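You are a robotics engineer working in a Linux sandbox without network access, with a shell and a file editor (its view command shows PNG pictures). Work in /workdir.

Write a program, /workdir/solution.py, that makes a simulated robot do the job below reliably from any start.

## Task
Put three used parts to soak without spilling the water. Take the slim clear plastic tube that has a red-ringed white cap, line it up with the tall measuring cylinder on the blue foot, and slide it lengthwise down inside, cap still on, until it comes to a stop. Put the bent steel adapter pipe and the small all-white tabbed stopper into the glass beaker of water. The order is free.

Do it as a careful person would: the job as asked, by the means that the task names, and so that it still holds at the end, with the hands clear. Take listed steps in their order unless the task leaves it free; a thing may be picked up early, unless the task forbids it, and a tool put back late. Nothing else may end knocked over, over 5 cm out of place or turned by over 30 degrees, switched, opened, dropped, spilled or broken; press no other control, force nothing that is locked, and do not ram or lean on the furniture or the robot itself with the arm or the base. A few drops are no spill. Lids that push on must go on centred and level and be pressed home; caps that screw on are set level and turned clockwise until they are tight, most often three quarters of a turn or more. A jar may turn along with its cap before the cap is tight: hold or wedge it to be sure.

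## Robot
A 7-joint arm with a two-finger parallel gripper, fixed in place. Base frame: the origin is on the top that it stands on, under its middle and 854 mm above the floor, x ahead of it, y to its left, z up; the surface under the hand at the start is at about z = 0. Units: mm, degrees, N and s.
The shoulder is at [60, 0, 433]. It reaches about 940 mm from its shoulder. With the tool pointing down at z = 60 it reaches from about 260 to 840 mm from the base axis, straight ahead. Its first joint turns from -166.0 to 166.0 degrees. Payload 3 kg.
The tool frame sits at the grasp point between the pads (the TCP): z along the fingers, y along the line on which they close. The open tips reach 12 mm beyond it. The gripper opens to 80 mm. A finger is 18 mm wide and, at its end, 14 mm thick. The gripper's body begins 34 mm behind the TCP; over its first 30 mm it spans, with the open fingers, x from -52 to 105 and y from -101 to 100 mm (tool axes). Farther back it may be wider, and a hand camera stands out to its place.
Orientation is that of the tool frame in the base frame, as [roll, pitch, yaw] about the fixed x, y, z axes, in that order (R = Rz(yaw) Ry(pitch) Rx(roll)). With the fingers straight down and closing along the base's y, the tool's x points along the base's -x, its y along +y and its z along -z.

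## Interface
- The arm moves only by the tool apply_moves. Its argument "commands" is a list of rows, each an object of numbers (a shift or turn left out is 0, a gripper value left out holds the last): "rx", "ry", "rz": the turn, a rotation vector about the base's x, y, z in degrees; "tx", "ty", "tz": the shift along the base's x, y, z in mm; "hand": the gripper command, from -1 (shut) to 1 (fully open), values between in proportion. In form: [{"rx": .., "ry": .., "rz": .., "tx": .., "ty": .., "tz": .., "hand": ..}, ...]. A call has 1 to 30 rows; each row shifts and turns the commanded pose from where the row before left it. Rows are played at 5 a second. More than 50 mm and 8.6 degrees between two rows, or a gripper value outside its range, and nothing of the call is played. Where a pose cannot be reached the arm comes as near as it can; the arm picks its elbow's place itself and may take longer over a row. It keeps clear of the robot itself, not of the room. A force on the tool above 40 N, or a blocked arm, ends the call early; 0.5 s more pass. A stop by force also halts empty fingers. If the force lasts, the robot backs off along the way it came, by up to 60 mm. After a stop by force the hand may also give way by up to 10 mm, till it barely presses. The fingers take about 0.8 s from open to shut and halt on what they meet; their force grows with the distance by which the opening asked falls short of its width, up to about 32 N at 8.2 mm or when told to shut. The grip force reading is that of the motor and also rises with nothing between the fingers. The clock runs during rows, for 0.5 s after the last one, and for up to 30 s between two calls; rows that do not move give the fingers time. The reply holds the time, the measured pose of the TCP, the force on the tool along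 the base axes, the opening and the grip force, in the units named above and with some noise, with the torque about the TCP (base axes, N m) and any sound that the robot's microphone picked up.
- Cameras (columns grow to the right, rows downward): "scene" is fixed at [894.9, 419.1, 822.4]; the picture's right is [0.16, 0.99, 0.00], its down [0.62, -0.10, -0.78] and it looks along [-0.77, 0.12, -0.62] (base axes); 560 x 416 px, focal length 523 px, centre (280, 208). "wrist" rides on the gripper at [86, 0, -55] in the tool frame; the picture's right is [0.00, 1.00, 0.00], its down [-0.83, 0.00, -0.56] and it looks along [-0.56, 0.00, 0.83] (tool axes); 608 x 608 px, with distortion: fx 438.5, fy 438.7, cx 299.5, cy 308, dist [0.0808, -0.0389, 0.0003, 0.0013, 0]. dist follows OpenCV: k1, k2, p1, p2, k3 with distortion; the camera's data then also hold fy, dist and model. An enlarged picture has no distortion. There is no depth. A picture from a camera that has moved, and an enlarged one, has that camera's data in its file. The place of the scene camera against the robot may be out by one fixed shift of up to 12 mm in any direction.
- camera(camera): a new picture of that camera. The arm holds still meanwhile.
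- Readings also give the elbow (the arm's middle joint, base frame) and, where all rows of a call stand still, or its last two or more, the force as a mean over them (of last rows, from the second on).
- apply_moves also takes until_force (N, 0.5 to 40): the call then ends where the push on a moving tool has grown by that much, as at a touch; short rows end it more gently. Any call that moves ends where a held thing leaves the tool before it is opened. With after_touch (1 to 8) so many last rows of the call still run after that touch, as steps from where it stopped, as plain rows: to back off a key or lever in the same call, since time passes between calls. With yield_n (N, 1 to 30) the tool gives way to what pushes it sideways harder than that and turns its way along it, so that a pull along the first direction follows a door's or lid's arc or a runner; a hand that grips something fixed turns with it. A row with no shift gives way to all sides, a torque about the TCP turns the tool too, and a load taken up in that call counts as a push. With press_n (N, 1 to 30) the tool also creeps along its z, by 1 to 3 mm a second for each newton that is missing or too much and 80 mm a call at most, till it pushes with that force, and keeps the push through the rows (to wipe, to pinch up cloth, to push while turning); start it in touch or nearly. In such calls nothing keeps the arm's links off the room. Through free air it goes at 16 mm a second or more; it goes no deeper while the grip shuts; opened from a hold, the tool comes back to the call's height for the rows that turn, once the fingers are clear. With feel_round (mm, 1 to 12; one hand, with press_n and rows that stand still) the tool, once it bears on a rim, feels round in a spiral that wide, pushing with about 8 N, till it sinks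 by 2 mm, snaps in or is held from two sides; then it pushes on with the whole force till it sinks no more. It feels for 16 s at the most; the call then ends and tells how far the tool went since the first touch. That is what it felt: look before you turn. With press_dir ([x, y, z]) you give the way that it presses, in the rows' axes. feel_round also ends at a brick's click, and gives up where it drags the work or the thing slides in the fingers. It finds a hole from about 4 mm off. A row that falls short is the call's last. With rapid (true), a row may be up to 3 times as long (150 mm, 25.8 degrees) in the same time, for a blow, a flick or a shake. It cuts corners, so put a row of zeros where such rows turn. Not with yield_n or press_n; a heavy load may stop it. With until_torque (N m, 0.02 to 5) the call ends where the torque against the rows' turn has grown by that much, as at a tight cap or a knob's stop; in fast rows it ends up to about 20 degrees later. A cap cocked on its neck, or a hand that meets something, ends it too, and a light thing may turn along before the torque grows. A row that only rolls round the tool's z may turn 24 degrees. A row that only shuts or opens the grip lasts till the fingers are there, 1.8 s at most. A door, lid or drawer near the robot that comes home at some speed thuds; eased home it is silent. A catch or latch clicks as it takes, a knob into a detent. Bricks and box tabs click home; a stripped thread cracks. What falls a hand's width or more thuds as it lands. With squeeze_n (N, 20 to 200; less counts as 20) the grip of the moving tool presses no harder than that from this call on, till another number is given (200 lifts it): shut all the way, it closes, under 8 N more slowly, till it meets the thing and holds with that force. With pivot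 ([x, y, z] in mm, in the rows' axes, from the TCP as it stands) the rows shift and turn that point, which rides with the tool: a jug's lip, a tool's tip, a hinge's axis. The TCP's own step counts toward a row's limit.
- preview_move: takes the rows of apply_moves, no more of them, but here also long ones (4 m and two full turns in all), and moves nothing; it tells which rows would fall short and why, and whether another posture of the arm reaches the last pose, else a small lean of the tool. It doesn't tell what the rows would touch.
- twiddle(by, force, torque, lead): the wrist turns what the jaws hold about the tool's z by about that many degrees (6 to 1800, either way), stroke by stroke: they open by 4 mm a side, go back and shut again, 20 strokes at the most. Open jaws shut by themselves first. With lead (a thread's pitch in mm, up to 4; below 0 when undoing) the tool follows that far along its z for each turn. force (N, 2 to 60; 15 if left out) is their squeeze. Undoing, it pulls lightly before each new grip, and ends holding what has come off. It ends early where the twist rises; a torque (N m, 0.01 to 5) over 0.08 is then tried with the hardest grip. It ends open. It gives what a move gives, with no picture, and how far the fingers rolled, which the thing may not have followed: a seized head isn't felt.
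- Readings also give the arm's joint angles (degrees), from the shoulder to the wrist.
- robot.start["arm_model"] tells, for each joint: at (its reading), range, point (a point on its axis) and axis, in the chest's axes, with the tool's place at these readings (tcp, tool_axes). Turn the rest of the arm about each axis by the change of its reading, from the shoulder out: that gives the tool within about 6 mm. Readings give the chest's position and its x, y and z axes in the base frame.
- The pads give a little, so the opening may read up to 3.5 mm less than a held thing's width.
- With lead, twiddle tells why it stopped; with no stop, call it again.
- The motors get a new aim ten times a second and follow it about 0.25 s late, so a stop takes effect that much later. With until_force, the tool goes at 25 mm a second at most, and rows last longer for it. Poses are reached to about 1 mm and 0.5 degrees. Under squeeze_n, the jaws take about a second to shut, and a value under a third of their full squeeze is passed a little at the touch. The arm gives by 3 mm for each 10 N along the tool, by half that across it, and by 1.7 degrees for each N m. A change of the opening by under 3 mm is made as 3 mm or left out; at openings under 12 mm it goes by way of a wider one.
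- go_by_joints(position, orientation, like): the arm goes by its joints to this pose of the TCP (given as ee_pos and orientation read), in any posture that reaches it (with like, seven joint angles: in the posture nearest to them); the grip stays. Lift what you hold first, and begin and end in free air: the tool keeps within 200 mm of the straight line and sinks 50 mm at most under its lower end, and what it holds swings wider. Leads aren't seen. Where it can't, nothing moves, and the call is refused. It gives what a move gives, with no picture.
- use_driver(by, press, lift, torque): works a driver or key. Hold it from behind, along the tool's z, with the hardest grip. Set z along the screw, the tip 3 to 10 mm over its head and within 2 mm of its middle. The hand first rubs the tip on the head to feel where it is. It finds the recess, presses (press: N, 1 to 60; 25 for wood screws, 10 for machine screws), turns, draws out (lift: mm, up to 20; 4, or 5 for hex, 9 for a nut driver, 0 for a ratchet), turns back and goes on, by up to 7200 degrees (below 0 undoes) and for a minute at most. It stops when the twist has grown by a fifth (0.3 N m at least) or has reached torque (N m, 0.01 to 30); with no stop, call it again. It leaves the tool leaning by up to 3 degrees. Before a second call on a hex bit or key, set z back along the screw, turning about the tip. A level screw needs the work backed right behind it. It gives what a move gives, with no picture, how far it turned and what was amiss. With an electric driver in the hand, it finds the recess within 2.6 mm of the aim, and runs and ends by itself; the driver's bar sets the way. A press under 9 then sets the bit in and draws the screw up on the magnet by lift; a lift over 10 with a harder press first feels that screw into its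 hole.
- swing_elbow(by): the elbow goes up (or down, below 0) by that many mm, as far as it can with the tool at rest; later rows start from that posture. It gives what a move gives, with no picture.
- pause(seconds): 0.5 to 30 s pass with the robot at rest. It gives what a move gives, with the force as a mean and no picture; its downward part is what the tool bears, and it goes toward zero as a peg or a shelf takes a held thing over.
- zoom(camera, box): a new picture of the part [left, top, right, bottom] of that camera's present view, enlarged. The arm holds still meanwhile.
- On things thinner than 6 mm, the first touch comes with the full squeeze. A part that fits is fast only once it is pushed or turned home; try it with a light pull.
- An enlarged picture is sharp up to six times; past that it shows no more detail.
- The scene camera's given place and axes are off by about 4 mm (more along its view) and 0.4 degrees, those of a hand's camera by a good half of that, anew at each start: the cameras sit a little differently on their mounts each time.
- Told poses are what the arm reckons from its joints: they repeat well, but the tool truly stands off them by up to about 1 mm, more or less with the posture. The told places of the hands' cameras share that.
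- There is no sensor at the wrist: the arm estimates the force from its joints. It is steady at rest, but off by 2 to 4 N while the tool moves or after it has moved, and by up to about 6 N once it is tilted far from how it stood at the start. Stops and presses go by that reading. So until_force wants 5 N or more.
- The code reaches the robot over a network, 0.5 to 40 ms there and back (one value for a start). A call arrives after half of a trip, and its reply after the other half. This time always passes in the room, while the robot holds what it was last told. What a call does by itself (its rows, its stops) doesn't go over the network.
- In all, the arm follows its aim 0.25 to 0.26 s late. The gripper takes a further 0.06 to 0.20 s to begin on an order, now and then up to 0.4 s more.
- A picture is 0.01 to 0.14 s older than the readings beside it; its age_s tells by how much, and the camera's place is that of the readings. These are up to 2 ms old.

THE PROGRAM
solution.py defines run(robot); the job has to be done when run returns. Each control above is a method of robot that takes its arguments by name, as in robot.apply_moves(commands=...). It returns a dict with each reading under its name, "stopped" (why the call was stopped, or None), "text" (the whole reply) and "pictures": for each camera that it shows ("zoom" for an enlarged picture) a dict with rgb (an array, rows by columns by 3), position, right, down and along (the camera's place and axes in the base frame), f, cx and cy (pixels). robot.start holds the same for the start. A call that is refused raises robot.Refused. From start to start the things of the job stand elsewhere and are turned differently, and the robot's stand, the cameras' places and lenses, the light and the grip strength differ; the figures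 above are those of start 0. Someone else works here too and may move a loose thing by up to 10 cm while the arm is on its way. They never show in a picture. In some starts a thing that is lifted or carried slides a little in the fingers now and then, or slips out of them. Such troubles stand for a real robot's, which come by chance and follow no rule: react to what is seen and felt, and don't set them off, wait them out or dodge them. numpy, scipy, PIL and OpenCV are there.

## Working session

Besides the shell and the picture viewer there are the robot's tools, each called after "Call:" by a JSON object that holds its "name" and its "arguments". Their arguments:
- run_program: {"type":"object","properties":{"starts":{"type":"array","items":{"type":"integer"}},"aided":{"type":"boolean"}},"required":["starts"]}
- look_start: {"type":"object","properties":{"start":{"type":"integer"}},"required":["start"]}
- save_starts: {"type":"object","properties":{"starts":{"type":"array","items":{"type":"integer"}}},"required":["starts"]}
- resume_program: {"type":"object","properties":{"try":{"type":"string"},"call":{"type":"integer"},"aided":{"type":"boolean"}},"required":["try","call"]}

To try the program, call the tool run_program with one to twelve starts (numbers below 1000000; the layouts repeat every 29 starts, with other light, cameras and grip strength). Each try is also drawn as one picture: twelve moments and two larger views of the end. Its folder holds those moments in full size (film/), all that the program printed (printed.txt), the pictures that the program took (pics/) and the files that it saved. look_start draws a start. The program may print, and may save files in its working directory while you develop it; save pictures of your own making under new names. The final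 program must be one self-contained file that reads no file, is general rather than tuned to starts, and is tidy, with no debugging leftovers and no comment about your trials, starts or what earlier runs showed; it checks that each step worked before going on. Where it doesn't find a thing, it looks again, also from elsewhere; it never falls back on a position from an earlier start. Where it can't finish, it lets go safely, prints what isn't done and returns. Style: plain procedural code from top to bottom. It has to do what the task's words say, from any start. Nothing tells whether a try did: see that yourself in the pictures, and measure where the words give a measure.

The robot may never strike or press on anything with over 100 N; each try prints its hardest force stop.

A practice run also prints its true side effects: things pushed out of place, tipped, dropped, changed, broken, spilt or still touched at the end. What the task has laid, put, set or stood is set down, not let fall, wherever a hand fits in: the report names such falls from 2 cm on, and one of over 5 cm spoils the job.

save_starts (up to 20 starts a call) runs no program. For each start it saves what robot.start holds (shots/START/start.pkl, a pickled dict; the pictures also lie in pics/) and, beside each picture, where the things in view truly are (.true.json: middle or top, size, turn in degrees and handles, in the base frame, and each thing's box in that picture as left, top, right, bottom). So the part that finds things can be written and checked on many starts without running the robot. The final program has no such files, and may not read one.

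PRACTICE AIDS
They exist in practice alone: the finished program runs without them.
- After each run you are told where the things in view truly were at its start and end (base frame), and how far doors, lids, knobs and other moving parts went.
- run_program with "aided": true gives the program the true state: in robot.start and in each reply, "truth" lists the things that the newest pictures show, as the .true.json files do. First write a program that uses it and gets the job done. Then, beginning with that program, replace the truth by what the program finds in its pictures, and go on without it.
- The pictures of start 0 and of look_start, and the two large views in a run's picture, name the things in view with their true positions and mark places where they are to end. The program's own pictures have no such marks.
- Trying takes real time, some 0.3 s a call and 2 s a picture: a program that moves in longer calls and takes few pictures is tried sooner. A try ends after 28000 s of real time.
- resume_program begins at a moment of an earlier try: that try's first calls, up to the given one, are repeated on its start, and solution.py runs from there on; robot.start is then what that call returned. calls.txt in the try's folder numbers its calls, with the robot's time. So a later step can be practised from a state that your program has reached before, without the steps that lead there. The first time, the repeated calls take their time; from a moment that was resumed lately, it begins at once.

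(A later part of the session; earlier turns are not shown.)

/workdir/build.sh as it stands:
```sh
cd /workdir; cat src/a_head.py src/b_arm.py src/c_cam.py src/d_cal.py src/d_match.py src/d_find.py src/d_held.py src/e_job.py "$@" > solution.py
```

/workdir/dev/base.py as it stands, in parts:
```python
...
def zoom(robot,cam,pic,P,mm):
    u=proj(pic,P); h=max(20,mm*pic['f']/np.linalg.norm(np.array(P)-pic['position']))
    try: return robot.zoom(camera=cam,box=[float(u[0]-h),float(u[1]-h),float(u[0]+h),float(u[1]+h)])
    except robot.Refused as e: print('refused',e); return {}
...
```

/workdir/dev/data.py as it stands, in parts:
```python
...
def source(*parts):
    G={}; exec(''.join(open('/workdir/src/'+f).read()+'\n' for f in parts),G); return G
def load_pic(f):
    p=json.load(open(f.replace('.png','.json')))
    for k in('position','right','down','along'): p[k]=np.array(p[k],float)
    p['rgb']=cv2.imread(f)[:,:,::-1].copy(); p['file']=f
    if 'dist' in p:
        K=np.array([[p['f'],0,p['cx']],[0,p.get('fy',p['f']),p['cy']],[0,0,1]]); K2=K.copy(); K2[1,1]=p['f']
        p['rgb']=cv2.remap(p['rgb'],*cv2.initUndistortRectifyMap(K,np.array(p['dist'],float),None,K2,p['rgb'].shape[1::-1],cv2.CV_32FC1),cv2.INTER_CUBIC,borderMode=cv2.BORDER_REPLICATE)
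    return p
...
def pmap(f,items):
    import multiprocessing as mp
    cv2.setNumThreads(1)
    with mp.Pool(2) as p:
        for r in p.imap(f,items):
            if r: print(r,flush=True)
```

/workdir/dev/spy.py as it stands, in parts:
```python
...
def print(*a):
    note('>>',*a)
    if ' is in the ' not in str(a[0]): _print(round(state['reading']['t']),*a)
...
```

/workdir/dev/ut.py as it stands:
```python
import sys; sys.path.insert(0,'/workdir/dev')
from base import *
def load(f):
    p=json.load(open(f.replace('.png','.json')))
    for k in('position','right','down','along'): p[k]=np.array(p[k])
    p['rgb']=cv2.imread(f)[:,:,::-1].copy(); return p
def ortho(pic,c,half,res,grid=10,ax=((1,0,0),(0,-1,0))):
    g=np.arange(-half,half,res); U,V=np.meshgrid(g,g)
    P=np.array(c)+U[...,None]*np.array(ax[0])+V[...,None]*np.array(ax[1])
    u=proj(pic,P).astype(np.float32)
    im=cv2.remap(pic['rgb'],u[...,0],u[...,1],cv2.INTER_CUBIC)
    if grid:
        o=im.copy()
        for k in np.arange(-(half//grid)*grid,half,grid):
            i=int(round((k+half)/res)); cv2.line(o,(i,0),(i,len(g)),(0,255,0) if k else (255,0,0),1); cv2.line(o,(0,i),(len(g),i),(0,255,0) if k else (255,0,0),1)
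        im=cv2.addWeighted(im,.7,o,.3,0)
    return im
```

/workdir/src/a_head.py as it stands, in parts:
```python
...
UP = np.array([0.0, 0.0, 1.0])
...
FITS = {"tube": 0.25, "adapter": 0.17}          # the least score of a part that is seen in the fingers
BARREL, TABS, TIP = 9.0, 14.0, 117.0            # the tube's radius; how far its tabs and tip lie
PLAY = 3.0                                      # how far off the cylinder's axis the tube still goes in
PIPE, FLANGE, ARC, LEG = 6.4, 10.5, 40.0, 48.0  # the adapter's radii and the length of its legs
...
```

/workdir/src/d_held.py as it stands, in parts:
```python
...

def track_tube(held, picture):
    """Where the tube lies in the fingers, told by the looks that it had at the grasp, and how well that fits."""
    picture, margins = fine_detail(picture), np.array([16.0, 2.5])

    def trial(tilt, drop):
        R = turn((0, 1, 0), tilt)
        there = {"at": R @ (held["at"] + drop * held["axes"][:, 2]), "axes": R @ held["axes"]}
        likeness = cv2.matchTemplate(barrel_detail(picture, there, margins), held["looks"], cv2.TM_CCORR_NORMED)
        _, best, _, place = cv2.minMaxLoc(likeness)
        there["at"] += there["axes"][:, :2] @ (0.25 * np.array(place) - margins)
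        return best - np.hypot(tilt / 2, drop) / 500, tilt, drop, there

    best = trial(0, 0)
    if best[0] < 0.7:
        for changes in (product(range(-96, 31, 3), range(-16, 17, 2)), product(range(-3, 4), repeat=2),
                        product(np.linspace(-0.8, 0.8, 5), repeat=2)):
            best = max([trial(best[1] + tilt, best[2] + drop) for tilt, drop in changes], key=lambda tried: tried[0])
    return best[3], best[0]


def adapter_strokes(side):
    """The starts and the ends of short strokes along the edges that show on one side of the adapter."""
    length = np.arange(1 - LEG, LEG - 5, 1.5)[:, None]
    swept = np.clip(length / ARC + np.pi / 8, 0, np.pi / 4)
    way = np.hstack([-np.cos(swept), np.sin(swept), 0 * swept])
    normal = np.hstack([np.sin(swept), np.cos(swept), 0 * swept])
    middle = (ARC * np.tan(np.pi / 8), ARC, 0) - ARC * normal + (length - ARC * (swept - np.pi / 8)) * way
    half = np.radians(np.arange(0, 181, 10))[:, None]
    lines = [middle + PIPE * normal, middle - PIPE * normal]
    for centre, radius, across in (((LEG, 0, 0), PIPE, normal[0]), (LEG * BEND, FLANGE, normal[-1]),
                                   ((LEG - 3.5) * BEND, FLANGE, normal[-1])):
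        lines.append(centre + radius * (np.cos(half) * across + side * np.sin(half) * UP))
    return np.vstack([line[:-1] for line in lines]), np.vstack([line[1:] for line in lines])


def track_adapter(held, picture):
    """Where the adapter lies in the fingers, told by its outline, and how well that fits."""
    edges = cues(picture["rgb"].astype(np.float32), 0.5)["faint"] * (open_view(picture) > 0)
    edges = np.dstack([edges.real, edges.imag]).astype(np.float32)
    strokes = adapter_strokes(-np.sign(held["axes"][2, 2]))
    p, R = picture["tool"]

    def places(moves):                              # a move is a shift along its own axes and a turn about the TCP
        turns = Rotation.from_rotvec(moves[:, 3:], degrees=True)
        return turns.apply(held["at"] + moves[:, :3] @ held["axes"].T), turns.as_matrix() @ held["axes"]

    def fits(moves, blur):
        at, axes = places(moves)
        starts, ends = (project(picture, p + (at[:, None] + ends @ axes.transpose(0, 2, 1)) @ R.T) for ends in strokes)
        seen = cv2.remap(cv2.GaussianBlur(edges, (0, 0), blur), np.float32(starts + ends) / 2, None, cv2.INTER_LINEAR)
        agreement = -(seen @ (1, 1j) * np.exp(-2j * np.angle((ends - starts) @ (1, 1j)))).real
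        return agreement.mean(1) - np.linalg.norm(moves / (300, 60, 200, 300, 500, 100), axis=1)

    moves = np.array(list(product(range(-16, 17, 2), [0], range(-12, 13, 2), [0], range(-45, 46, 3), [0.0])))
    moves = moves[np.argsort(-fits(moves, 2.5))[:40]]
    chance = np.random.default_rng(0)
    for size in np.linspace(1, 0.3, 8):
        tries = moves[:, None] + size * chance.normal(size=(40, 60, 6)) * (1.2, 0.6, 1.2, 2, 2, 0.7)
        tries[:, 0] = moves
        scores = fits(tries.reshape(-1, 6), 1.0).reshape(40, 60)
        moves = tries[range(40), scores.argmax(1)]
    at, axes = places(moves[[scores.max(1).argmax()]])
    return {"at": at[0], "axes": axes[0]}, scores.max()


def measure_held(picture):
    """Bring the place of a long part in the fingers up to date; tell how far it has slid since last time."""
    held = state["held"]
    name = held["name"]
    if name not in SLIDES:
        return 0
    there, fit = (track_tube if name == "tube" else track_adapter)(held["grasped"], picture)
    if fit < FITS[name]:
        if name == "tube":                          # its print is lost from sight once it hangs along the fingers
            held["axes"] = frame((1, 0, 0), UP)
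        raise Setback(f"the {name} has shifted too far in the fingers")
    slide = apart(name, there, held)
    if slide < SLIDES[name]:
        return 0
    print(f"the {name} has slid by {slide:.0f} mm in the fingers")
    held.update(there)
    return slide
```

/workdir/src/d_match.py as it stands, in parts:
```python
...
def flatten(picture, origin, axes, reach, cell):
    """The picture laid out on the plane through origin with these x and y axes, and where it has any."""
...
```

```bash
cd /workdir && cat > dev/held_data.py <<'E'
import sys; sys.path.insert(0,'/workdir/dev')
from data import *
PARTS=('a_head.py','b_arm.py','c_cam.py','d_cal.py','d_match.py','d_find.py','d_held.py','e_job.py')
G=source(*PARTS); st=G['state']; UP=G['UP']
_s=pickle.load(open('/workdir/shots/0/start.pkl','rb')); st['reading']=_s; G['learn_camera'](_s)
CAM=(np.array([85.5,0,-54.1]),st['camera'][1])
def pic(f,width=16.5):
    p=load_pic(f); R=G['camera_axes'](p)@CAM[1].T; p['tool']=(p['position']-R@CAM[0],R); p['width']=width; return p
def holding(f):
    im=cv2.imread(f).astype(np.float32); lg=np.log(im+10); b,g,r=lg.transpose(2,0,1)
    red=(r-2*g+b>0.5)[380:560,255:345].sum()
    dark=np.median(im[470:520,205:235].max(2))<110 and np.median(im[470:520,365:395].max(2))<110
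    return red>500 and dark
def job(d):
    fs=[f for f in sorted(glob.glob(d+'/pics/*wrist.png')) if '/000_' not in f]
    if len(fs)<14: return None
    seqs=[]; cur=None
    for f in fs[10:]:
        if holding(f):
            z=pic(f)['tool'][0][2]
            if z<30: cur=[f]; seqs.append(cur)
            elif cur: cur.append(f)
        else: cur=None
    seqs=[s for s in seqs if len(s)>1]
    if not seqs: return None
    st['mount']=np.zeros(6); G['calibrate']([pic(f,80) for f in fs[:10]])
    out=[]
    for s in seqs:
        g=pic(s[0]); p,R=g['tool']; way=G['unit'](R[:,0]*(1,1,0)); lean=np.arcsin(R[:,2]@way)
        at=G['at_height'](p+(12*np.sin(lean)+9*np.cos(lean)-9.5)*way,9)
        zs=[f for f in sorted(glob.glob(d+'/pics/*zoom.png')) if f<s[0]]
        z=load_pic(zs[-1]); z['width']=80; z['tool']=(np.array([0,0,5000.]),np.eye(3))
        ov=G['open_view']; G['open_view']=lambda pic: np.pad(np.full(np.array(pic['rgb'].shape[:2])-28,255,np.uint8),14)
        th=G['refine']('tube',z,{'at':at,'axes':G['frame'](UP,way)}); G['open_view']=ov
        a=R.T@(th['at']-p) if th['score']>.3 else R.T@(at-p); a[1]=0
        h={'at':a,'axes':R.T@G['frame'](UP,way)}; h['looks']=G['barrel_detail'](G['fine_detail'](g),h)
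        old=[G['track_tube'](h,pic(f)) for f in s[1:]]
        del h['looks']; out.append({'files':s,'held':h,'mount':st['mount'].copy(),'old':old,'lean':np.degrees(lean)})
    pickle.dump(out,open('/tmp/hd/'+os.path.basename(d)+'.pkl','wb'))
    return None
def load():
    return [s for f in sorted(glob.glob('/tmp/hd/*.pkl')) for s in pickle.load(open(f,'rb'))]
if __name__=='__main__':
    os.makedirs('/tmp/hd',exist_ok=True)
    pmap(job,[d for d in sorted(glob.glob('/workdir/runs/0*')) if int(os.path.basename(d)[:3])>=38][::-1])
E
time timeout 570 python3 dev/held_data.py; ls /tmp/hd | wc -l
```

```text
74
real	8m48.743s
user	16m7.811s
sys	0m10.085s
```

```bash
cd /workdir && cmp solution.py old/solution_0750.py && ls /tmp/hd | wc -l && cat > /tmp/t.py <<'E'
import sys; sys.path.insert(0,'/workdir/dev')
from held_data import *
S=load(); print(len(S),sum(len(s['old']) for s in S))
still=[]
for s in S:
    h=s['held']; sl=[G['apart']('tube',t,h) for t,_ in s['old']]
    if max(sl)<4: still+= [(a,b[1]) for a,b in zip(sl,s['old'])]; continue
    print(s['files'][0].split('/')[3],os.path.basename(s['files'][0])[:3],'lean',round(s['lean']),'ring',h['at'][::2].round(1),' | '.join(f"{os.path.basename(f)[:3]} {a:.0f}mm {np.degrees(np.arctan2(t['axes'][2,0],t['axes'][0,0])):.0f}d {sc:.2f}" for f,a,(t,sc) in zip(s['files'][1:],sl,s['old'])))
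still=np.array(still); print(len(still),np.percentile(still,[0,5,50,95,100],axis=0))
E
python3 /tmp/t.py
```

```text
74
117 339
038_start121 107 lean 30 ring [1.5 5.1] 111 77mm 64d 0.34
038_start121 489 lean 30 ring [1.4 5.3] 492 43mm 52d 0.59 | 499 43mm 50d 0.50
038_start130 173 lean 30 ring [1.9 4.3] 176 0mm 30d 0.89 | 183 144mm 101d 0.14
038_start130 391 lean 30 ring [1.3 4.3] 394 67mm 57d 0.49
038_start130 425 lean 30 ring [1.7 4.8] 429 0mm 30d 0.91 | 435 128mm 96d 0.14
038_start152 121 lean 0 ring [-0.9  0.8] 124 87mm 37d 0.52
040_start135 072 lean 15 ring [1.5 3.1] 075 51mm 38d 0.52 | 083 51mm 36d 0.52 | 094 51mm 36d 0.57 | 100 51mm 36d 0.50 | 107 50mm 36d 0.50
042_start156 105 lean 0 ring [-0.5  5.5] 109 0mm -0d 0.93 | 117 86mm 39d 0.45
043_start152 195 lean 0 ring [0.2 1.3] 198 27mm 9d 0.69 | 205 27mm 9d 0.66 | 216 27mm 9d 0.71
043_start152 253 lean 0 ring [-1.6  0.4] 256 7mm 3d 0.87 | 263 6mm 2d 0.58 | 273 56mm -29d 0.14
044_start152 072 lean 0 ring [-1.9  1. ] 075 83mm 37d 0.54 | 083 83mm 37d 0.54 | 095 83mm 37d 0.51
045_start133 328 lean 30 ring [-0.8  9.9] 331 24mm 38d 0.60 | 338 24mm 38d 0.72 | 349 24mm 39d 0.72
047_start206 207 lean 30 ring [2.  4.3] 210 43mm 49d 0.61 | 218 42mm 46d 0.62 | 228 43mm 49d 0.62
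050_start222 209 lean 15 ring [2.  2.8] 212 37mm 29d 0.70 | 219 37mm 29d 0.74 | 230 37mm 29d 0.67
050_start224 194 lean 29 ring [3.  5.6] 198 30mm 37d 0.55 | 205 30mm 37d 0.58 | 216 30mm 37d 0.65
062_start229 219 lean 30 ring [1.6 5.8] 222 45mm 49d 0.68 | 229 45mm 49d 0.64 | 239 45mm 51d 0.65
065_start245 220 lean 30 ring [2.3 5.6] 223 44mm 44d 0.64 | 230 45mm 46d 0.69 | 241 45mm 46d 0.67
066_start254 195 lean 30 ring [1.5 5.3] 198 40mm 46d 0.61 | 206 41mm 51d 0.64 | 216 41mm 48d 0.69
066_start261 190 lean 0 ring [0.2 1.2] 193 56mm 25d 0.39 | 200 58mm 27d 0.50 | 211 56mm 25d 0.53
067_start333337 222 lean 30 ring [2.7 5.8] 225 75mm 65d 0.41
067_start333337 259 lean 30 ring [2.1 5.1] 262 132mm 110d 0.40 | 268 149mm 113d 0.37 | 279 174mm 125d 0.42 | 288 186mm 130d 0.58 | 296 188mm 130d 0.58 | 311 117mm 84d 0.36 | 321 155mm 121d 0.33 | 331 188mm 129d 0.38 | 340 188mm 129d 0.54 | 348 188mm 129d 0.54
067_start333337 432 lean 30 ring [2.3 5. ] 435 21mm 43d 0.37 | 443 63mm 54d 0.41 | 453 158mm 121d 0.33 | 459 162mm 121d 0.31 | 464 8mm 33d 0.25 | 469 38mm 22d 0.29
067_start555001 191 lean 15 ring [2.8 3.8] 194 65mm 40d 0.60 | 201 66mm 42d 0.59 | 212 66mm 40d 0.60
270 [[0.   0.54]
 [0.   0.64]
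 [0.   0.82]
 [0.5  0.95]
 [1.86 0.99]]
```

```bash
cd /workdir && cat > dev/held_view.py <<'E'
import sys; sys.path.insert(0,'/workdir/dev')
from held_data import *
def strokes0():
    half=np.radians(np.arange(0,181,15))[:,None]
    L=[np.column_stack([np.full(len(half),u),r*np.cos(half),-r*np.sin(half)*SIDE]) for u,r in RINGS]
    for s in (1,-1): L.append(np.array([(22,s*9,0),(104,s*9,0),(111,s*3,0),(117,s*2,0)]))
    return L
RINGS=[(-8,8.5),(-5,8.7),(5,8.7),(14,10.5),(21,7),(104,9)]; SIDE=-1
def draw(p,t,L,k=2):
    im=cv2.resize(p['rgb'][:,:,::-1],None,fx=k,fy=k,interpolation=cv2.INTER_CUBIC); P,R=p['tool']
    for l in L:
        px=(G['project'](p,P+(t['at']+l@t['axes'].T)@R.T)+.5)*k-.5
        cv2.polylines(im,[np.round(px*8).astype(np.int32)],False,(0,255,0),1,cv2.LINE_AA,3)
    return im[:,220*k:380*k]
if __name__=='__main__':
    S=load(); ims=[]
    for key,i in [('333337/pics/259',1),('333337/pics/222',0),('start254',2),('start261',2),('start229',2)]:
        s=[s for s in S if key in s['files'][0]][0]; st['mount']=s['mount']
        t=s['held'] if '259' in key else s['old'][i][0]
        ims.append(draw(pic(s['files'][1+i]),t,strokes0()))
    cv2.imwrite('/tmp/m.png',np.hstack(ims)[:1120])
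E
python3 dev/held_view.py
```

```text
(no output)
```

View /tmp/m.png

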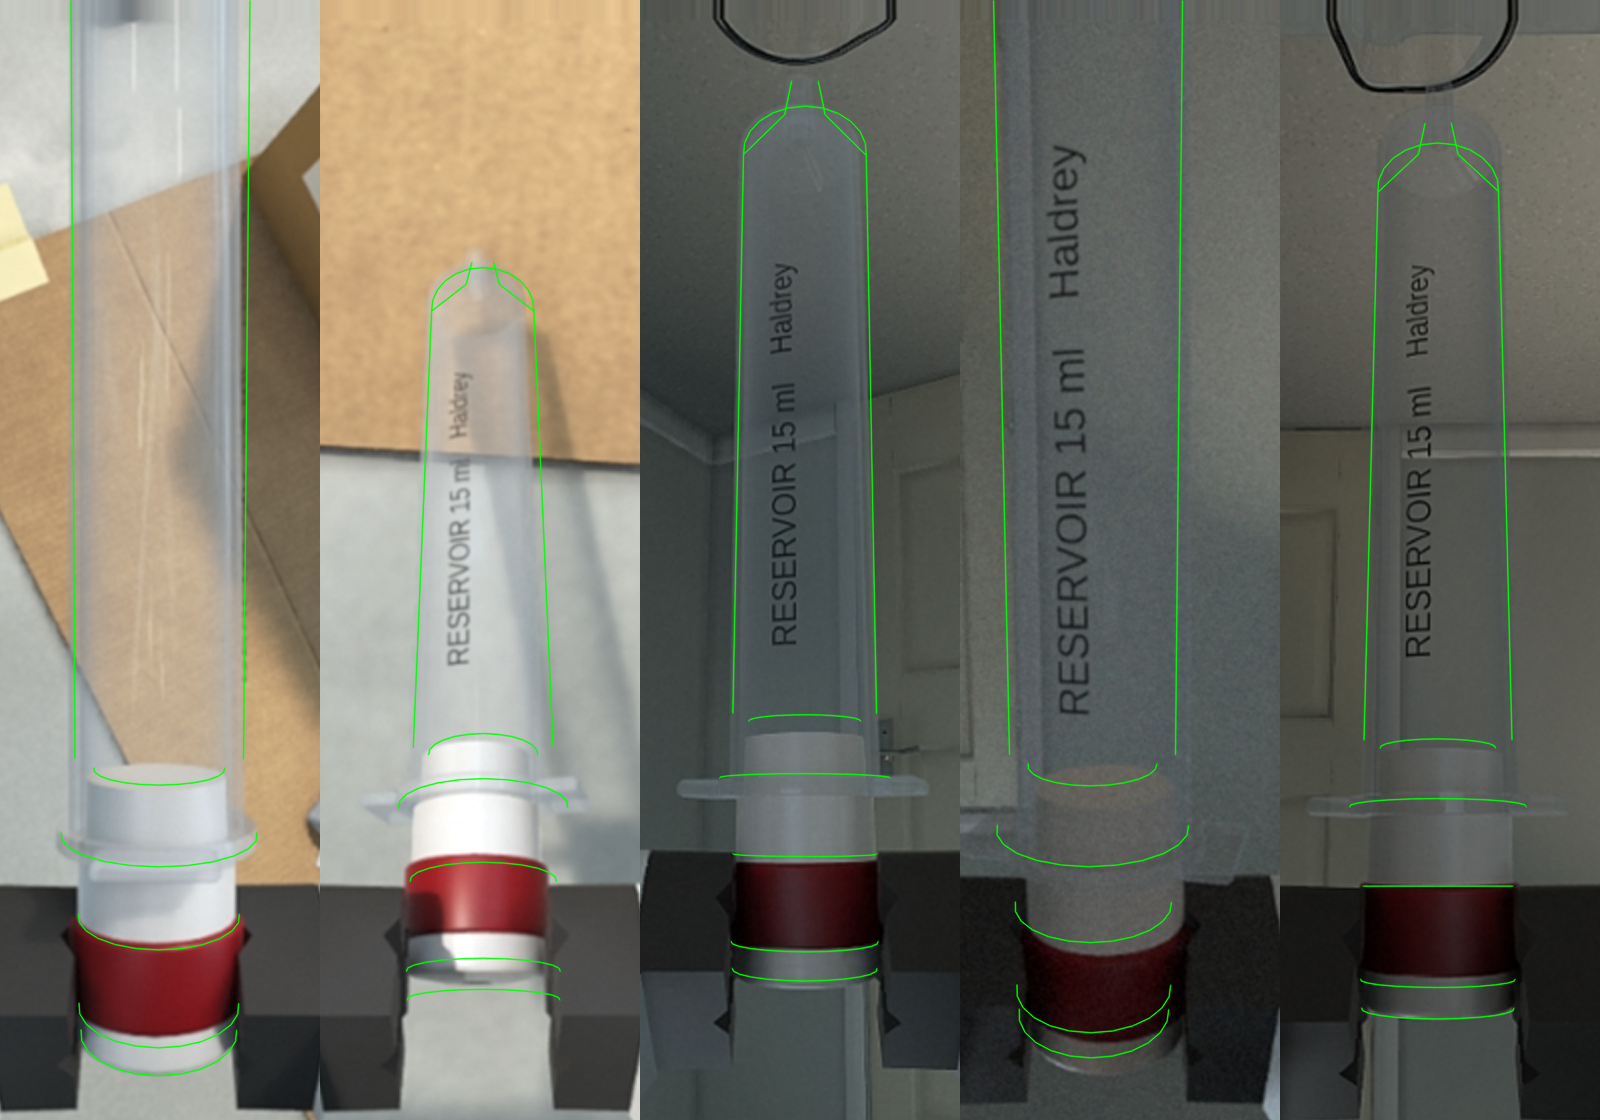

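```bash
cd /workdir && cat > dev/held_try.py <<'E'
import sys; sys.path.insert(0,'/workdir/dev')
from held_data import *
from itertools import product
cues,project,open_view=G['cues'],G['project'],G['open_view']
def cap(picture,held):
    u,v=np.meshgrid(np.arange(-8,23,.25),np.arange(-5,5,.25)); p,R=picture['tool']
    pts=p+(held['at']+np.dstack([u,v,np.full(u.shape,8.)])@held['axes'].T)@R.T
    rgb=cv2.remap(picture['rgb'].astype(np.float32),project(picture,pts).astype(np.float32),None,cv2.INTER_LINEAR)
    lg=np.log(rgb.mean(0)+10); red=lg@(1,-2,1)
    return np.clip(red/ max(np.percentile(red,90),.2),0,1),lg[:,1]
def edges(r):
    k=np.flatnonzero(r>.5)
    if len(k)==0: return np.array([99.,99.])
    c=(k[0]+k[-1])//2
    return np.array([c-r[max(k[0]-6,0):c].sum(),c+r[c:k[-1]+7].sum()])*.25
def job(s):
    st['mount']=s['mount']; h=s['held']; r0,g0=cap(pic(s['files'][0]),h); out=[]
    for f,(t,sc) in zip(s['files'][1:],s['old']):
        r,g=cap(pic(f),h); d0,d=np.gradient(g0),np.gradient(g)
        out.append((f[14:],G['apart']('tube',t,h),sc,np.abs(r-r0).sum()*.25,*(edges(r)-edges(r0)),d0@d/np.linalg.norm(d0)/np.linalg.norm(d)))
    return out
if __name__=='__main__':
    R=[r for s in load() for r in job(s)]
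    still=np.array([r[3:] for r in R if r[1]<4]); print(np.percentile(still,[0,1,5,50,95,99,100],axis=0))
    for r in R:
        if r[1]>=4 or r[3]>.8: print(r[0],' '.join(f'{x:.2f}' for x in r[1:]))
E
python3 dev/held_try.py
```

```text
[[ 0.03 -1.82 -0.21  0.57]
 [ 0.04 -1.42 -0.15  0.6 ]
 [ 0.07 -1.09 -0.12  0.71]
 [ 0.38  0.02  0.09  0.95]
 [ 1.58  0.67  0.47  0.99]
 [ 2.19  0.83  0.57  1.  ]
 [ 2.38  1.07  0.7   1.  ]]
038_start121/pics/111_wrist.png 77.46 0.34 12.93 7.35 6.85 0.01
038_start121/pics/492_wrist.png 43.18 0.59 11.35 5.61 5.95 -0.01
038_start121/pics/499_wrist.png 42.80 0.50 11.40 5.64 5.92 -0.03
038_start130/pics/183_wrist.png 144.03 0.14 13.56 18.12 14.01 -0.01
038_start130/pics/394_wrist.png 67.23 0.49 16.62 10.07 9.25 -0.22
038_start130/pics/435_wrist.png 128.10 0.14 13.90 16.74 13.17 0.00
038_start135/pics/250_wrist.png 0.25 0.84 1.01 -0.91 0.05 0.88
038_start135/pics/295_wrist.png 0.25 0.86 0.94 -0.75 0.18 0.88
038_start135/pics/339_wrist.png 0.00 0.72 0.86 -0.70 0.18 0.89
038_start135/pics/429_wrist.png 0.00 0.97 0.81 -0.67 0.07 0.87
038_start152/pics/124_wrist.png 86.59 0.52 19.42 15.71 21.84 -0.02
040_start135/pics/075_wrist.png 51.23 0.52 17.72 10.39 11.19 -0.03
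040_start135/pics/083_wrist.png 51.19 0.52 17.60 10.44 11.11 -0.03
040_start135/pics/094_wrist.png 51.19 0.57 17.65 10.43 11.15 -0.04
040_start135/pics/100_wrist.png 50.78 0.50 17.62 10.33 11.02 -0.05
040_start135/pics/107_wrist.png 50.16 0.50 17.57 10.28 10.92 -0.05
042_start135/pics/083_wrist.png 0.25 0.85 1.32 0.78 0.47 0.91
042_start135/pics/094_wrist.png 0.25 0.74 1.31 0.49 0.62 0.78
042_start135/pics/100_wrist.png 0.50 0.74 1.35 0.49 0.56 0.78
042_start135/pics/106_wrist.png 0.50 0.73 1.40 0.57 0.52 0.78
042_start156/pics/117_wrist.png 86.49 0.45 11.22 20.43 15.36 -0.01
043_start130/pics/096_wrist.png 0.25 0.73 0.98 0.46 0.41 0.95
043_start152/pics/094_wrist.png 0.00 0.81 0.93 0.01 0.70 0.59
043_start152/pics/156_wrist.png 0.00 0.86 1.05 -0.15 0.57 0.61
043_start152/pics/198_wrist.png 27.28 0.69 15.65 10.47 14.42 -0.06
043_start152/pics/205_wrist.png 27.28 0.66 15.31 11.19 14.82 -0.22
043_start152/pics/216_wrist.png 27.28 0.71 16.38 10.46 15.16 0.15
043_start152/pics/256_wrist.png 6.69 0.87 0.17 0.12 -0.06 0.99
043_start152/pics/263_wrist.png 5.73 0.58 0.27 -0.09 0.14 0.88
043_start152/pics/273_wrist.png 55.92 0.14 7.24 1.99 5.44 0.05
044_start152/pics/075_wrist.png 83.44 0.54 22.12 13.95 18.40 -0.01
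044_start152/pics/083_wrist.png 83.44 0.54 21.80 14.15 18.28 -0.10
044_start152/pics/095_wrist.png 83.43 0.51 22.42 14.23 18.98 0.01
044_start152/pics/159_wrist.png 0.25 0.77 1.38 -1.10 -0.09 0.68
044_start152/pics/220_wrist.png 1.22 0.71 1.30 -1.08 0.02 0.68
044_start152/pics/280_wrist.png 0.00 0.85 1.58 -1.33 -0.10 0.72
044_start152/pics/285_wrist.png 0.00 0.84 1.55 -1.27 -0.04 0.70
044_start152/pics/291_wrist.png 0.00 0.84 1.55 -1.31 -0.07 0.72
044_start156/pics/126_wrist.png 0.25 0.74 0.94 -0.58 0.26 0.76
044_start156/pics/188_wrist.png 0.25 0.73 1.02 -0.70 0.24 0.77
045_start133/pics/331_wrist.png 23.65 0.60 8.45 4.25 4.26 0.01
045_start133/pics/338_wrist.png 23.68 0.72 8.65 4.81 4.45 0.11
045_start133/pics/349_wrist.png 23.70 0.72 8.63 4.42 4.54 -0.04
046_start203/pics/217_wrist.png 0.25 0.77 0.85 -0.14 0.46 0.73
047_start206/pics/210_wrist.png 42.79 0.61 12.97 6.58 6.61 -0.01
047_start206/pics/218_wrist.png 42.29 0.62 13.00 6.59 6.63 -0.01
047_start206/pics/228_wrist.png 43.00 0.62 13.04 6.92 6.84 -0.02
047_start207/pics/230_wrist.png 0.65 0.70 1.81 -1.05 0.11 0.62
047_start209/pics/289_wrist.png 1.31 0.67 1.98 -1.45 -0.02 0.69
047_start212/pics/210_wrist.png 0.00 0.70 1.88 -1.17 0.47 0.66
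047_start213/pics/241_wrist.png 0.50 0.62 1.01 0.69 0.26 0.81
047_start213/pics/248_wrist.png 0.69 0.58 1.04 0.73 0.25 0.81
047_start213/pics/255_wrist.png 0.50 0.57 1.03 0.72 0.24 0.81
047_start213/pics/260_wrist.png 0.81 0.55 1.07 0.77 0.24 0.82
047_start213/pics/266_wrist.png 0.81 0.54 0.96 0.65 0.26 0.81
047_start213/pics/271_wrist.png 0.81 0.55 1.07 0.76 0.25 0.80
047_start214/pics/232_wrist.png 0.25 0.85 0.97 -0.63 0.22 0.85
047_start215/pics/241_wrist.png 0.25 0.76 2.20 -1.40 0.42 0.61
048_start208/pics/241_wrist.png 0.00 0.66 0.84 0.49 0.32 0.89
048_start213/pics/244_wrist.png 0.43 0.63 1.07 0.81 0.22 0.83
048_start213/pics/250_wrist.png 0.00 0.62 1.06 0.80 0.22 0.84
048_start213/pics/256_wrist.png 0.43 0.63 1.14 0.86 0.23 0.84
050_start219/pics/211_wrist.png 0.65 0.68 1.82 -0.84 0.52 0.82
050_start222/pics/212_wrist.png 36.64 0.70 15.53 8.70 8.82 -0.33
050_start222/pics/219_wrist.png 36.64 0.74 15.08 9.22 8.86 -0.30
050_start222/pics/230_wrist.png 36.66 0.67 15.68 8.74 9.01 -0.29
050_start224/pics/198_wrist.png 29.71 0.55 11.67 6.20 5.67 -0.01
050_start224/pics/205_wrist.png 29.70 0.58 11.73 6.26 5.71 -0.02
050_start224/pics/216_wrist.png 29.70 0.65 11.81 6.51 5.87 -0.03
050_start228/pics/204_wrist.png 0.25 0.84 1.36 -0.61 0.19 0.91
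050_start228/pics/215_wrist.png 0.25 0.87 1.83 -0.65 0.53 0.80
062_start229/pics/222_wrist.png 44.97 0.68 11.03 5.46 5.71 0.00
062_start229/pics/229_wrist.png 44.97 0.64 11.17 5.51 5.93 0.00
062_start229/pics/239_wrist.png 44.57 0.65 11.17 5.78 5.97 -0.00
062_start234/pics/212_wrist.png 0.00 0.77 0.84 0.40 0.42 0.92
062_start238/pics/348_wrist.png 0.00 0.91 1.75 -1.18 0.49 0.86
062_start238/pics/358_wrist.png 0.00 0.83 2.25 -1.56 0.28 0.74
062_start239/pics/201_wrist.png 0.00 0.89 0.84 -0.48 0.20 0.91
062_start239/pics/211_wrist.png 0.00 0.80 2.18 -1.15 0.29 0.71
062_start240/pics/246_wrist.png 0.25 0.77 1.11 0.33 0.43 0.93
064_start231/pics/222_wrist.png 0.00 0.89 1.85 1.07 0.46 0.87
064_start238/pics/282_wrist.png 0.00 0.87 0.96 -0.75 0.30 0.87
064_start238/pics/292_wrist.png 0.00 0.74 1.57 -1.21 -0.00 0.71
065_start243/pics/237_wrist.png 0.25 0.86 1.31 -0.75 0.33 0.90
065_start243/pics/248_wrist.png 0.25 0.80 1.95 -0.94 0.55 0.74
065_start245/pics/223_wrist.png 44.27 0.64 12.33 6.51 6.04 0.01
065_start245/pics/230_wrist.png 44.97 0.69 12.50 6.49 6.22 0.00
065_start245/pics/241_wrist.png 44.81 0.67 12.26 6.92 6.25 -0.01
065_start249/pics/274_wrist.png 0.00 0.67 0.93 0.52 0.30 0.91
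065_start250/pics/215_wrist.png 0.00 0.72 1.58 -1.17 -0.12 0.69
065_start251/pics/219_wrist.png 0.25 0.83 1.19 0.70 0.44 0.90
065_start251/pics/229_wrist.png 0.25 0.84 1.50 0.73 0.57 0.79
066_start254/pics/198_wrist.png 40.33 0.61 9.97 4.92 5.13 0.00
066_start254/pics/206_wrist.png 41.43 0.64 10.12 4.91 5.27 0.02
066_start254/pics/216_wrist.png 40.80 0.69 10.22 5.42 5.41 -0.03
066_start260/pics/214_wrist.png 0.25 0.88 1.37 0.78 0.52 0.88
066_start261/pics/193_wrist.png 56.42 0.39 19.47 8.22 12.46 -0.40
066_start261/pics/200_wrist.png 58.00 0.50 19.40 8.56 12.57 -0.48
066_start261/pics/211_wrist.png 56.41 0.53 19.50 8.74 12.83 -0.41
066_start262/pics/199_wrist.png 0.00 0.73 0.88 0.04 0.19 0.90
066_start262/pics/209_wrist.png 0.25 0.72 0.98 0.04 0.33 0.94
066_start265/pics/203_wrist.png 0.25 0.82 1.73 -1.30 0.44 0.82
066_start265/pics/215_wrist.png 1.86 0.71 2.38 -1.82 0.37 0.68
067_start10007/pics/213_wrist.png 0.25 0.68 1.01 0.53 0.44 0.91
067_start333337/pics/225_wrist.png 74.69 0.41 13.36 7.64 7.03 -0.09
067_start333337/pics/262_wrist.png 131.57 0.40 0.05 -0.01 0.00 0.97
067_start333337/pics/268_wrist.png 148.66 0.37 0.10 0.03 -0.00 0.97
067_start333337/pics/279_wrist.png 174.10 0.42 0.07 -0.01 0.04 0.96
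067_start333337/pics/288_wrist.png 185.89 0.58 0.13 -0.00 0.09 0.98
067_start333337/pics/296_wrist.png 187.51 0.58 0.15 0.02 0.09 0.98
067_start333337/pics/311_wrist.png 116.59 0.36 0.11 0.03 0.04 0.97
067_start333337/pics/321_wrist.png 154.71 0.33 0.55 -0.01 -0.05 0.96
067_start333337/pics/331_wrist.png 188.42 0.38 0.09 0.02 0.05 0.97
067_start333337/pics/340_wrist.png 188.40 0.54 0.14 0.03 0.11 0.97
067_start333337/pics/348_wrist.png 188.40 0.54 0.12 0.02 0.09 0.97
067_start333337/pics/435_wrist.png 20.52 0.37 0.05 -0.00 0.04 0.99
067_start333337/pics/443_wrist.png 63.08 0.41 0.12 -0.03 -0.03 0.99
067_start333337/pics/453_wrist.png 157.69 0.33 0.43 -0.03 0.39 0.94
067_start333337/pics/459_wrist.png 161.98 0.31 0.42 -0.03 0.37 0.93
067_start333337/pics/464_wrist.png 8.02 0.25 0.40 -0.02 0.35 0.94
067_start333337/pics/469_wrist.png 38.41 0.29 0.44 -0.03 0.39 0.94
067_start480019/pics/271_wrist.png 0.00 0.80 1.33 0.91 0.32 0.90
067_start555001/pics/194_wrist.png 65.07 0.60 15.99 13.31 13.73 0.03
067_start555001/pics/201_wrist.png 66.23 0.59 15.75 13.42 13.50 0.01
067_start555001/pics/212_wrist.png 66.16 0.60 15.81 13.63 13.77 0.01
067_start700123/pics/239_wrist.png 0.00 0.83 0.89 0.44 0.36 0.92
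```

```bash
cd /workdir && cat > dev/held_try2.py <<'E'
import sys; sys.path.insert(0,'/workdir/dev')
from held_data import *
from itertools import product
cues,project,open_view=G['cues'],G['project'],G['open_view']
RB,SOFT,NC=map(float,sys.argv[1:4])
def tube_strokes():
    half=np.radians(np.linspace(20,160,int(NC)))[:,None]
    lines=[np.hstack([u+0*half,r*np.cos(half),r*np.sin(half)]) for u,r in ((-8.3,8.5),(-4.4,8.7),(4.7,8.7),(20.6,7),(104,9))]
    lines+=[np.array([(u,y,0) for u in range(22,105,2)],float) for y in (-RB,RB)]
    return np.vstack([l[:-1] for l in lines]),np.vstack([l[1:] for l in lines])
def track(held,picture):
    log=np.log(cv2.GaussianBlur(picture['rgb'].astype(np.float32),(0,0),1.0)+10)
    slope=(cv2.Sobel(log,-1,1,0)+1j*cv2.Sobel(log,-1,0,1))/8
    edges=(slope**2).mean(2)/((np.abs(slope)**2).mean(2)+SOFT**2)
    edges=np.dstack([edges.real,edges.imag]).astype(np.float32)
    strokes=tube_strokes(); p,R=picture['tool']
    def places(moves):
        turns=Rotation.from_rotvec(moves[:,3:],degrees=True)
        return turns.apply(held['at']+moves[:,:3]@held['axes'].T),turns.as_matrix()@held['axes']
    def fits(moves,blur):
        at,axes=places(moves)
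        starts,ends=(project(picture,p+(at[:,None]+ends@axes.transpose(0,2,1))@R.T) for ends in strokes)
        seen=cv2.remap(cv2.GaussianBlur(edges,(0,0),blur),np.float32(starts+ends)/2,None,cv2.INTER_LINEAR)
        ag=-(seen@(1,1j)*np.exp(-2j*np.angle((ends-starts)@(1,1j)))).real
        return ag.mean(1)-np.linalg.norm(moves/(300,60,200,300,500,100),axis=1)
    moves=np.array(list(product(range(-16,17,2),[0],range(-12,13,2),[0],range(-45,46,3),[0.0])))
    moves=moves[np.argsort(-fits(moves,2.5))[:40]]
    chance=np.random.default_rng(0)
    for size in np.linspace(1,.3,8):
        tries=moves[:,None]+size*chance.normal(size=(40,60,6))*(1.2,.6,1.2,2,2,.7); tries[:,0]=moves
        scores=fits(tries.reshape(-1,6),1.0).reshape(40,60); moves=tries[range(40),scores.argmax(1)]
    at,axes=places(moves[[scores.max(1).argmax()]])
    return {'at':at[0],'axes':axes[0]},scores.max()
def job(a):
    s,i=a; st['mount']=s['mount']; h=s['held']; f=s['files'][1+i]; t,sc=s['old'][i]
    if '333337' in f and '225' not in f: t=h
    th,fit=track(h,pic(f)); ang=lambda t:np.degrees(np.arctan2(t['axes'][2,0],t['axes'][0,0]))
    e=(th['at']+105*th['axes'][:,0]-t['at']-105*t['axes'][:,0])@t['axes']
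    return f[18:-10],G['apart']('tube',t,h),ang(t),ang(th),fit,e
if __name__=='__main__':
    import multiprocessing as mp; cv2.setNumThreads(1)
    C=[(s,i) for s in load() for i,(t,sc) in enumerate(s['old']) if G['apart']('tube',t,s['held'])>4 and sc>.2]
    C=[c for c in C if not('333337' in c[0]['files'][0] and c[1]%3)]
    with mp.Pool(2) as p: R=p.map(job,C)
    E=np.array([np.hypot(*r[5][1:]) for r in R]); print(sys.argv[1:],len(E),np.percentile(E,[25,50,75,90,100]))
    if len(sys.argv)>4:
        for r in R: print(r[0],'%.0f %.0f %.0f %.2f'%r[1:5],r[5].round(0))
E
time python3 dev/held_try2.py 9 0.018 10 v; for a in "9 0.008 10" "8.7 0.008 10" "9.3 0.008 10" "9 0.008 20" "9 0.004 14"; do python3 dev/held_try2.py $a; done
```

```text
['9', '0.018', '10', 'v'] 53 [ 2.35  5.24  6.99 35.21 93.56]
start121/pics/111 77 64 64 0.26 [ 0.  1. -2.]
start121/pics/492 43 52 47 0.38 [ 4.  1. -1.]
start121/pics/499 43 50 46 0.53 [ 3.  1. -2.]
start130/pics/394 67 57 55 0.53 [-2. -0.  6.]
start152/pics/124 87 37 36 0.41 [-4.  1. 14.]
start135/pics/075 51 38 36 0.46 [1. 1. 1.]
start135/pics/083 51 36 35 0.53 [1. 0. 4.]
start135/pics/094 51 36 35 0.33 [1. 0. 3.]
start135/pics/100 51 36 36 0.33 [0. 0. 2.]
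start135/pics/107 50 36 35 0.34 [1. 0. 2.]
start156/pics/117 86 39 38 0.36 [ 1. -1. -5.]
start152/pics/198 27 9 -37 0.49 [-37.  -6.  70.]
start152/pics/205 27 9 -37 0.48 [-35.   8.  74.]
start152/pics/216 27 9 6 0.46 [ 1.  1. 14.]
start152/pics/256 7 3 -3 0.38 [-13.   0.   8.]
start152/pics/263 6 2 -19 0.28 [-18.  -0.  39.]
start152/pics/075 83 37 37 0.40 [-2. -0.  8.]
start152/pics/083 83 37 -39 0.45 [-78.   1.  94.]
start152/pics/095 83 37 -39 0.40 [-78.   4.  92.]
start133/pics/331 24 38 38 0.65 [-1. -0.  5.]
start133/pics/338 24 38 38 0.38 [-0. -0.  7.]
start133/pics/349 24 39 37 0.66 [-1.  0.  7.]
start206/pics/210 43 49 46 0.51 [ 1. -0.  6.]
start206/pics/218 42 46 46 0.57 [-0. -1.  6.]
start206/pics/228 43 49 46 0.32 [ 1. -1.  7.]
start222/pics/212 37 29 30 0.41 [ 1. -1. -4.]
start222/pics/219 37 29 30 0.38 [ 1. -0. -5.]
start222/pics/230 37 29 30 0.57 [ 1. -0. -4.]
start224/pics/198 30 37 39 0.46 [ 1. -1. -5.]
start224/pics/205 30 37 40 0.52 [ 1. -1. -6.]
start224/pics/216 30 37 40 0.33 [ 1. -0. -7.]
start229/pics/222 45 49 45 0.51 [-1. -0.  8.]
start229/pics/229 45 49 48 0.50 [-0. -0.  7.]
start229/pics/239 45 51 48 0.34 [ 1. -0.  4.]
start245/pics/223 44 44 47 0.62 [-1.  1.  1.]
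start245/pics/230 45 46 47 0.58 [-0.  1.  1.]
start245/pics/241 45 46 46 0.37 [-0.  1.  1.]
start254/pics/198 40 46 48 0.49 [-1.  1. -2.]
start254/pics/206 41 51 48 0.50 [1. 1. 1.]
start254/pics/216 41 48 47 0.62 [-0.  1.  1.]
start261/pics/193 56 25 24 0.38 [-2. -0.  2.]
start261/pics/200 58 27 28 0.45 [ 1. -0.  2.]
start261/pics/211 56 25 -38 0.35 [-55.   1.  86.]
start333337/pics/225 75 65 61 0.36 [ 4.  1. -2.]
start333337/pics/262 0 30 39 0.35 [ -4.   2. -21.]
start333337/pics/288 0 30 34 0.47 [ 1.  1. -5.]
start333337/pics/321 0 30 37 0.36 [ -3.  -0. -15.]
start333337/pics/348 0 30 34 0.50 [ 1.  1. -5.]
start333337/pics/435 0 30 35 0.36 [ 1. -1. -6.]
start333337/pics/459 0 30 34 0.45 [ 2.  1. -4.]
start555001/pics/194 65 40 42 0.39 [ 0.  0. -6.]
start555001/pics/201 66 42 42 0.48 [ 1.  0. -5.]
start555001/pics/212 66 40 43 0.21 [ 1.  0. -5.]
['9', '0.008', '10'] 53 [ 2.81  5.43  8.05 12.53 79.28]
['8.7', '0.008', '10'] 53 [ 3.    6.59 10.86 16.97 99.15]
['9.3', '0.008', '10'] 53 [ 2.28  5.76 10.14 19.31 81.51]
['9', '0.008', '20'] 53 [ 3.25  5.71 10.41 19.17 72.31]
['9', '0.004', '14'] 53 [ 3.5   5.27  7.88 12.88 33.89]
real	0m16.656s
user	0m29.523s
sys	0m1.574s
```

```bash
cd /workdir && cp -r src old/src_0750 && python3 - <<'E'
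s=open('src/d_held.py').read()
head,rest=s.split('def track_tube(held, picture):')
new_track='''def cap_red(picture, held):
    """Where red shows round the held tube's ring."""
    p, R = picture["tool"]
    axes = R @ held["axes"]
    return cues(flatten(picture, p + R @ held["at"] + BARREL * axes[:, 2], axes, 12, 0.5)[0], 0.5)["red"]


def track_print(held, picture):
    """Where the tube lies in the fingers, told by the looks that it had at the grasp, and how well that fits."""
'''
rest=rest.split('\n',2)[2]
s=head+new_track+rest
old=s[s.index('def adapter_strokes(side):'):s.index('    length = np.arange(1 - LEG')]
s=s.replace(old,'''def tube_lines():
    """The edges that show on the tube, as rows of points: the steps of its cap, its shoulder and its sides."""
    arc = np.radians(np.linspace(20, 160, 14))
    lines = [np.column_stack([x + 0 * arc, radius * np.cos(arc), radius * np.sin(arc)])
             for x, radius in ((-8.3, 8.5), (-4.4, 8.7), (4.7, 8.7), (20.6, 7), (104, BARREL))]
    return lines + [np.array([(x, y, 0) for x in range(22, 105, 2)]) for y in (-BARREL, BARREL)]


def adapter_lines(side):
    """The edges that show on one side of the adapter, as rows of points."""
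''')
s=s.replace('''    return np.vstack([line[:-1] for line in lines]), np.vstack([line[1:] for line in lines])


def track_adapter(held, picture):
    """Where the adapter lies in the fingers, told by its outline, and how well that fits."""
''','''    return lines


def track_outline(held, picture, lines, tilts):
    """Where a part lies in the fingers, told by the lines of its outline, and how well that fits."""
''')
s=s.replace('''    strokes = adapter_strokes(-np.sign(held["axes"][2, 2]))
''','''    strokes = np.vstack([line[:-1] for line in lines]), np.vstack([line[1:] for line in lines])
''')
s=s.replace('[0], range(-45, 46, 3), [0.0])','[0], tilts, [0.0])')
s=s.replace('''def measure_held(picture):''','''def track_adapter(held, picture):
    return track_outline(held, picture, adapter_lines(-np.sign(held["axes"][2, 2])), range(-45, 46, 3))


def track_tube(held, picture):
    """The tube is followed by its print. If that is turned away, its ring tells whether it has slid at all."""
    if held["looks"][..., 2].std() > INK:
        return track_print(held, picture)
    if cv2.matchTemplate(cap_red(picture, held), held["ring"], cv2.TM_CCORR_NORMED).item() > 0.72:
        return {"at": held["at"], "axes": held["axes"]}, 1.0
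    return track_outline(held, picture, tube_lines(), range(-45, 7, 3))


def measure_held(picture):''')
open('src/d_held.py','w').write(s)
a=open('src/a_head.py').read()
a=a.replace('''BARREL, TABS, TIP =''','''INK = 0.1                                       # the least contrast of print that can be followed
BARREL, TABS, TIP =''',1)
open('src/a_head.py','w').write(a)
E
cat > dev/held_try3.py <<'E'
import sys; sys.path.insert(0,'/workdir/dev')
from held_data import *
def job(s):
    st['mount']=s['mount']; h=dict(s['held']); g=pic(s['files'][0])
    h['looks']=G['barrel_detail'](G['fine_detail'](g),h); h['ring']=G['cap_red'](g,h); ink=h['looks'][...,2].std(); G['INK']=9; out=[]
    for f,(t,sc) in zip(s['files'][1:],s['old']):
        if '333337' in f and '225' not in f: t=s['held']
        p=pic(f); ov=cv2.matchTemplate(G['cap_red'](p,h),h['ring'],cv2.TM_CCORR_NORMED).item()
        th,fit=G['track_tube'](h,p); e=(th['at']+105*th['axes'][:,0]-t['at']-105*t['axes'][:,0])@t['axes']
        out.append((f[18:-10],ink,G['apart']('tube',t,h),sc,ov,fit,np.hypot(*e[1:])))
    return out
if __name__=='__main__':
    import multiprocessing as mp; cv2.setNumThreads(1)
    with mp.Pool(2) as p: R=sum(p.map(job,load()),[])
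    print('ink',sorted({(round(float(r[1]),3),r[0][:11]) for r in R})[:8],max(r[1] for r in R))
    print('overlap still',np.percentile([r[4] for r in R if r[2]<4],[0,1,5,50]))
    M=[r for r in R if r[2]>=4]; print('overlap moved',np.sort([r[4] for r in M])[-8:])
    print('err',np.percentile([r[6] for r in M if r[3]>.2],[25,50,75,90,100]),'fit',np.sort([r[5] for r in M if r[3]>.2])[:8])
    for r in M:
        if r[6]>9 or r[5]<.28: print(r[0],' '.join('%.2f'%x for x in r[1:]))
E
python3 dev/held_try3.py
```

```text
ink [(0.002, 'start333337'), (0.116, 'start242/pi'), (0.116, 'start48211/'), (0.117, 'start249/pi'), (0.122, 'start240/pi'), (0.123, 'start226/pi'), (0.129, 'start216/pi'), (0.136, 'start220/pi')] 0.2825333
overlap still [0.75 0.77 0.85 0.99]
overlap moved [0.44 0.44 0.47 0.52 0.54 0.57 0.94 0.99]
err [ 2.66  5.81  8.25 12.78 27.92] fit [0.14 0.16 0.18 0.19 0.21 0.22 0.23 0.24]
start121/pics/111 0.18 77.46 0.34 0.21 0.21 3.58
start121/pics/499 0.16 42.80 0.50 0.27 0.42 11.07
start130/pics/183 0.17 144.03 0.14 -0.00 0.10 39.84
start152/pics/124 0.23 86.59 0.52 0.00 0.29 13.41
start135/pics/094 0.18 51.19 0.57 -0.00 0.24 2.56
start135/pics/100 0.18 50.78 0.50 0.00 0.23 0.68
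start135/pics/107 0.18 50.16 0.50 0.00 0.25 2.47
start156/pics/117 0.22 86.49 0.45 0.00 0.26 5.75
start152/pics/198 0.23 27.28 0.69 -0.00 0.27 12.78
start152/pics/205 0.23 27.28 0.66 -0.00 0.18 12.78
start152/pics/216 0.23 27.28 0.71 0.00 0.31 13.74
start152/pics/273 0.23 55.92 0.14 0.18 0.09 50.10
start152/pics/083 0.22 83.44 0.54 -0.00 0.24 9.56
start152/pics/095 0.22 83.43 0.51 -0.00 0.16 8.43
start133/pics/349 0.19 23.70 0.72 0.52 0.55 11.38
start206/pics/228 0.21 43.00 0.62 0.27 0.22 5.89
start222/pics/219 0.18 36.64 0.74 0.00 0.25 9.90
start224/pics/205 0.19 29.70 0.58 0.23 0.37 27.92
start224/pics/216 0.19 29.70 0.65 0.21 0.24 8.07
start229/pics/239 0.22 44.57 0.65 0.39 0.27 7.34
start245/pics/241 0.18 44.81 0.67 0.25 0.26 2.21
start254/pics/206 0.19 41.43 0.64 0.44 0.36 19.13
start261/pics/193 0.22 56.42 0.39 0.12 0.26 2.52
start261/pics/200 0.22 58.00 0.50 0.08 0.31 10.55
start261/pics/211 0.22 56.41 0.53 0.06 0.19 2.75
start333337/pics/225 0.14 74.69 0.41 0.15 0.26 2.08
start555001/pics/212 0.16 66.16 0.60 0.00 0.14 5.26
```

```bash
cd /workdir && cat > /tmp/t.py <<'E'
import sys; sys.path.insert(0,'/workdir/dev')
from held_data import *
R=[]
for s in load():
    st['mount']=s['mount']; L=G['barrel_detail'](G['fine_detail'](pic(s['files'][0])),s['held'])[...,2]
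    R.append((np.median(L.max(0)),(L.max(0)>.2).mean(),s['files'][0][18:-10]))
for r in sorted(R)[:6]+sorted(R)[-2:]: print('%.3f %.2f %s'%r)
print(np.sort([r[1] for r in R])[:8])
E
python3 /tmp/t.py; grep -n "FITS\|looks" src/*.py dev/spy.py dev/mock.py dev/ut.py dev/stub*.py
```

```text
0.000 0.00 start333337/pics/259
0.000 0.00 start333337/pics/432
0.276 0.54 start242/pics/220
0.287 0.56 start249/pics/254
0.293 0.55 start240/pics/225
0.314 0.55 start208/pics/222
1.127 0.72 start209/pics/269
1.140 0.67 start219/pics/190
[0.   0.   0.54 0.55 0.55 0.56 0.58 0.58]
src/a_head.py:42:FITS = {"tube": 0.25, "adapter": 0.17}          # the least score of a part that is seen in the fingers
src/d_held.py:28:    """Where the tube lies in the fingers, told by the looks that it had at the grasp, and how well that fits."""
src/d_held.py:34:        likeness = cv2.matchTemplate(barrel_detail(picture, there, margins), held["looks"], cv2.TM_CCORR_NORMED)
src/d_held.py:106:    if held["looks"][..., 2].std() > INK:
src/d_held.py:120:    if fit < FITS[name]:
src/d_match.py:41:    """What a thing looks like from above. Each test is (cue, region, direction across its edges,
src/e_job.py:249:                held["grasped"]["looks"] = barrel_detail(fine_detail(take_picture()), held)
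```

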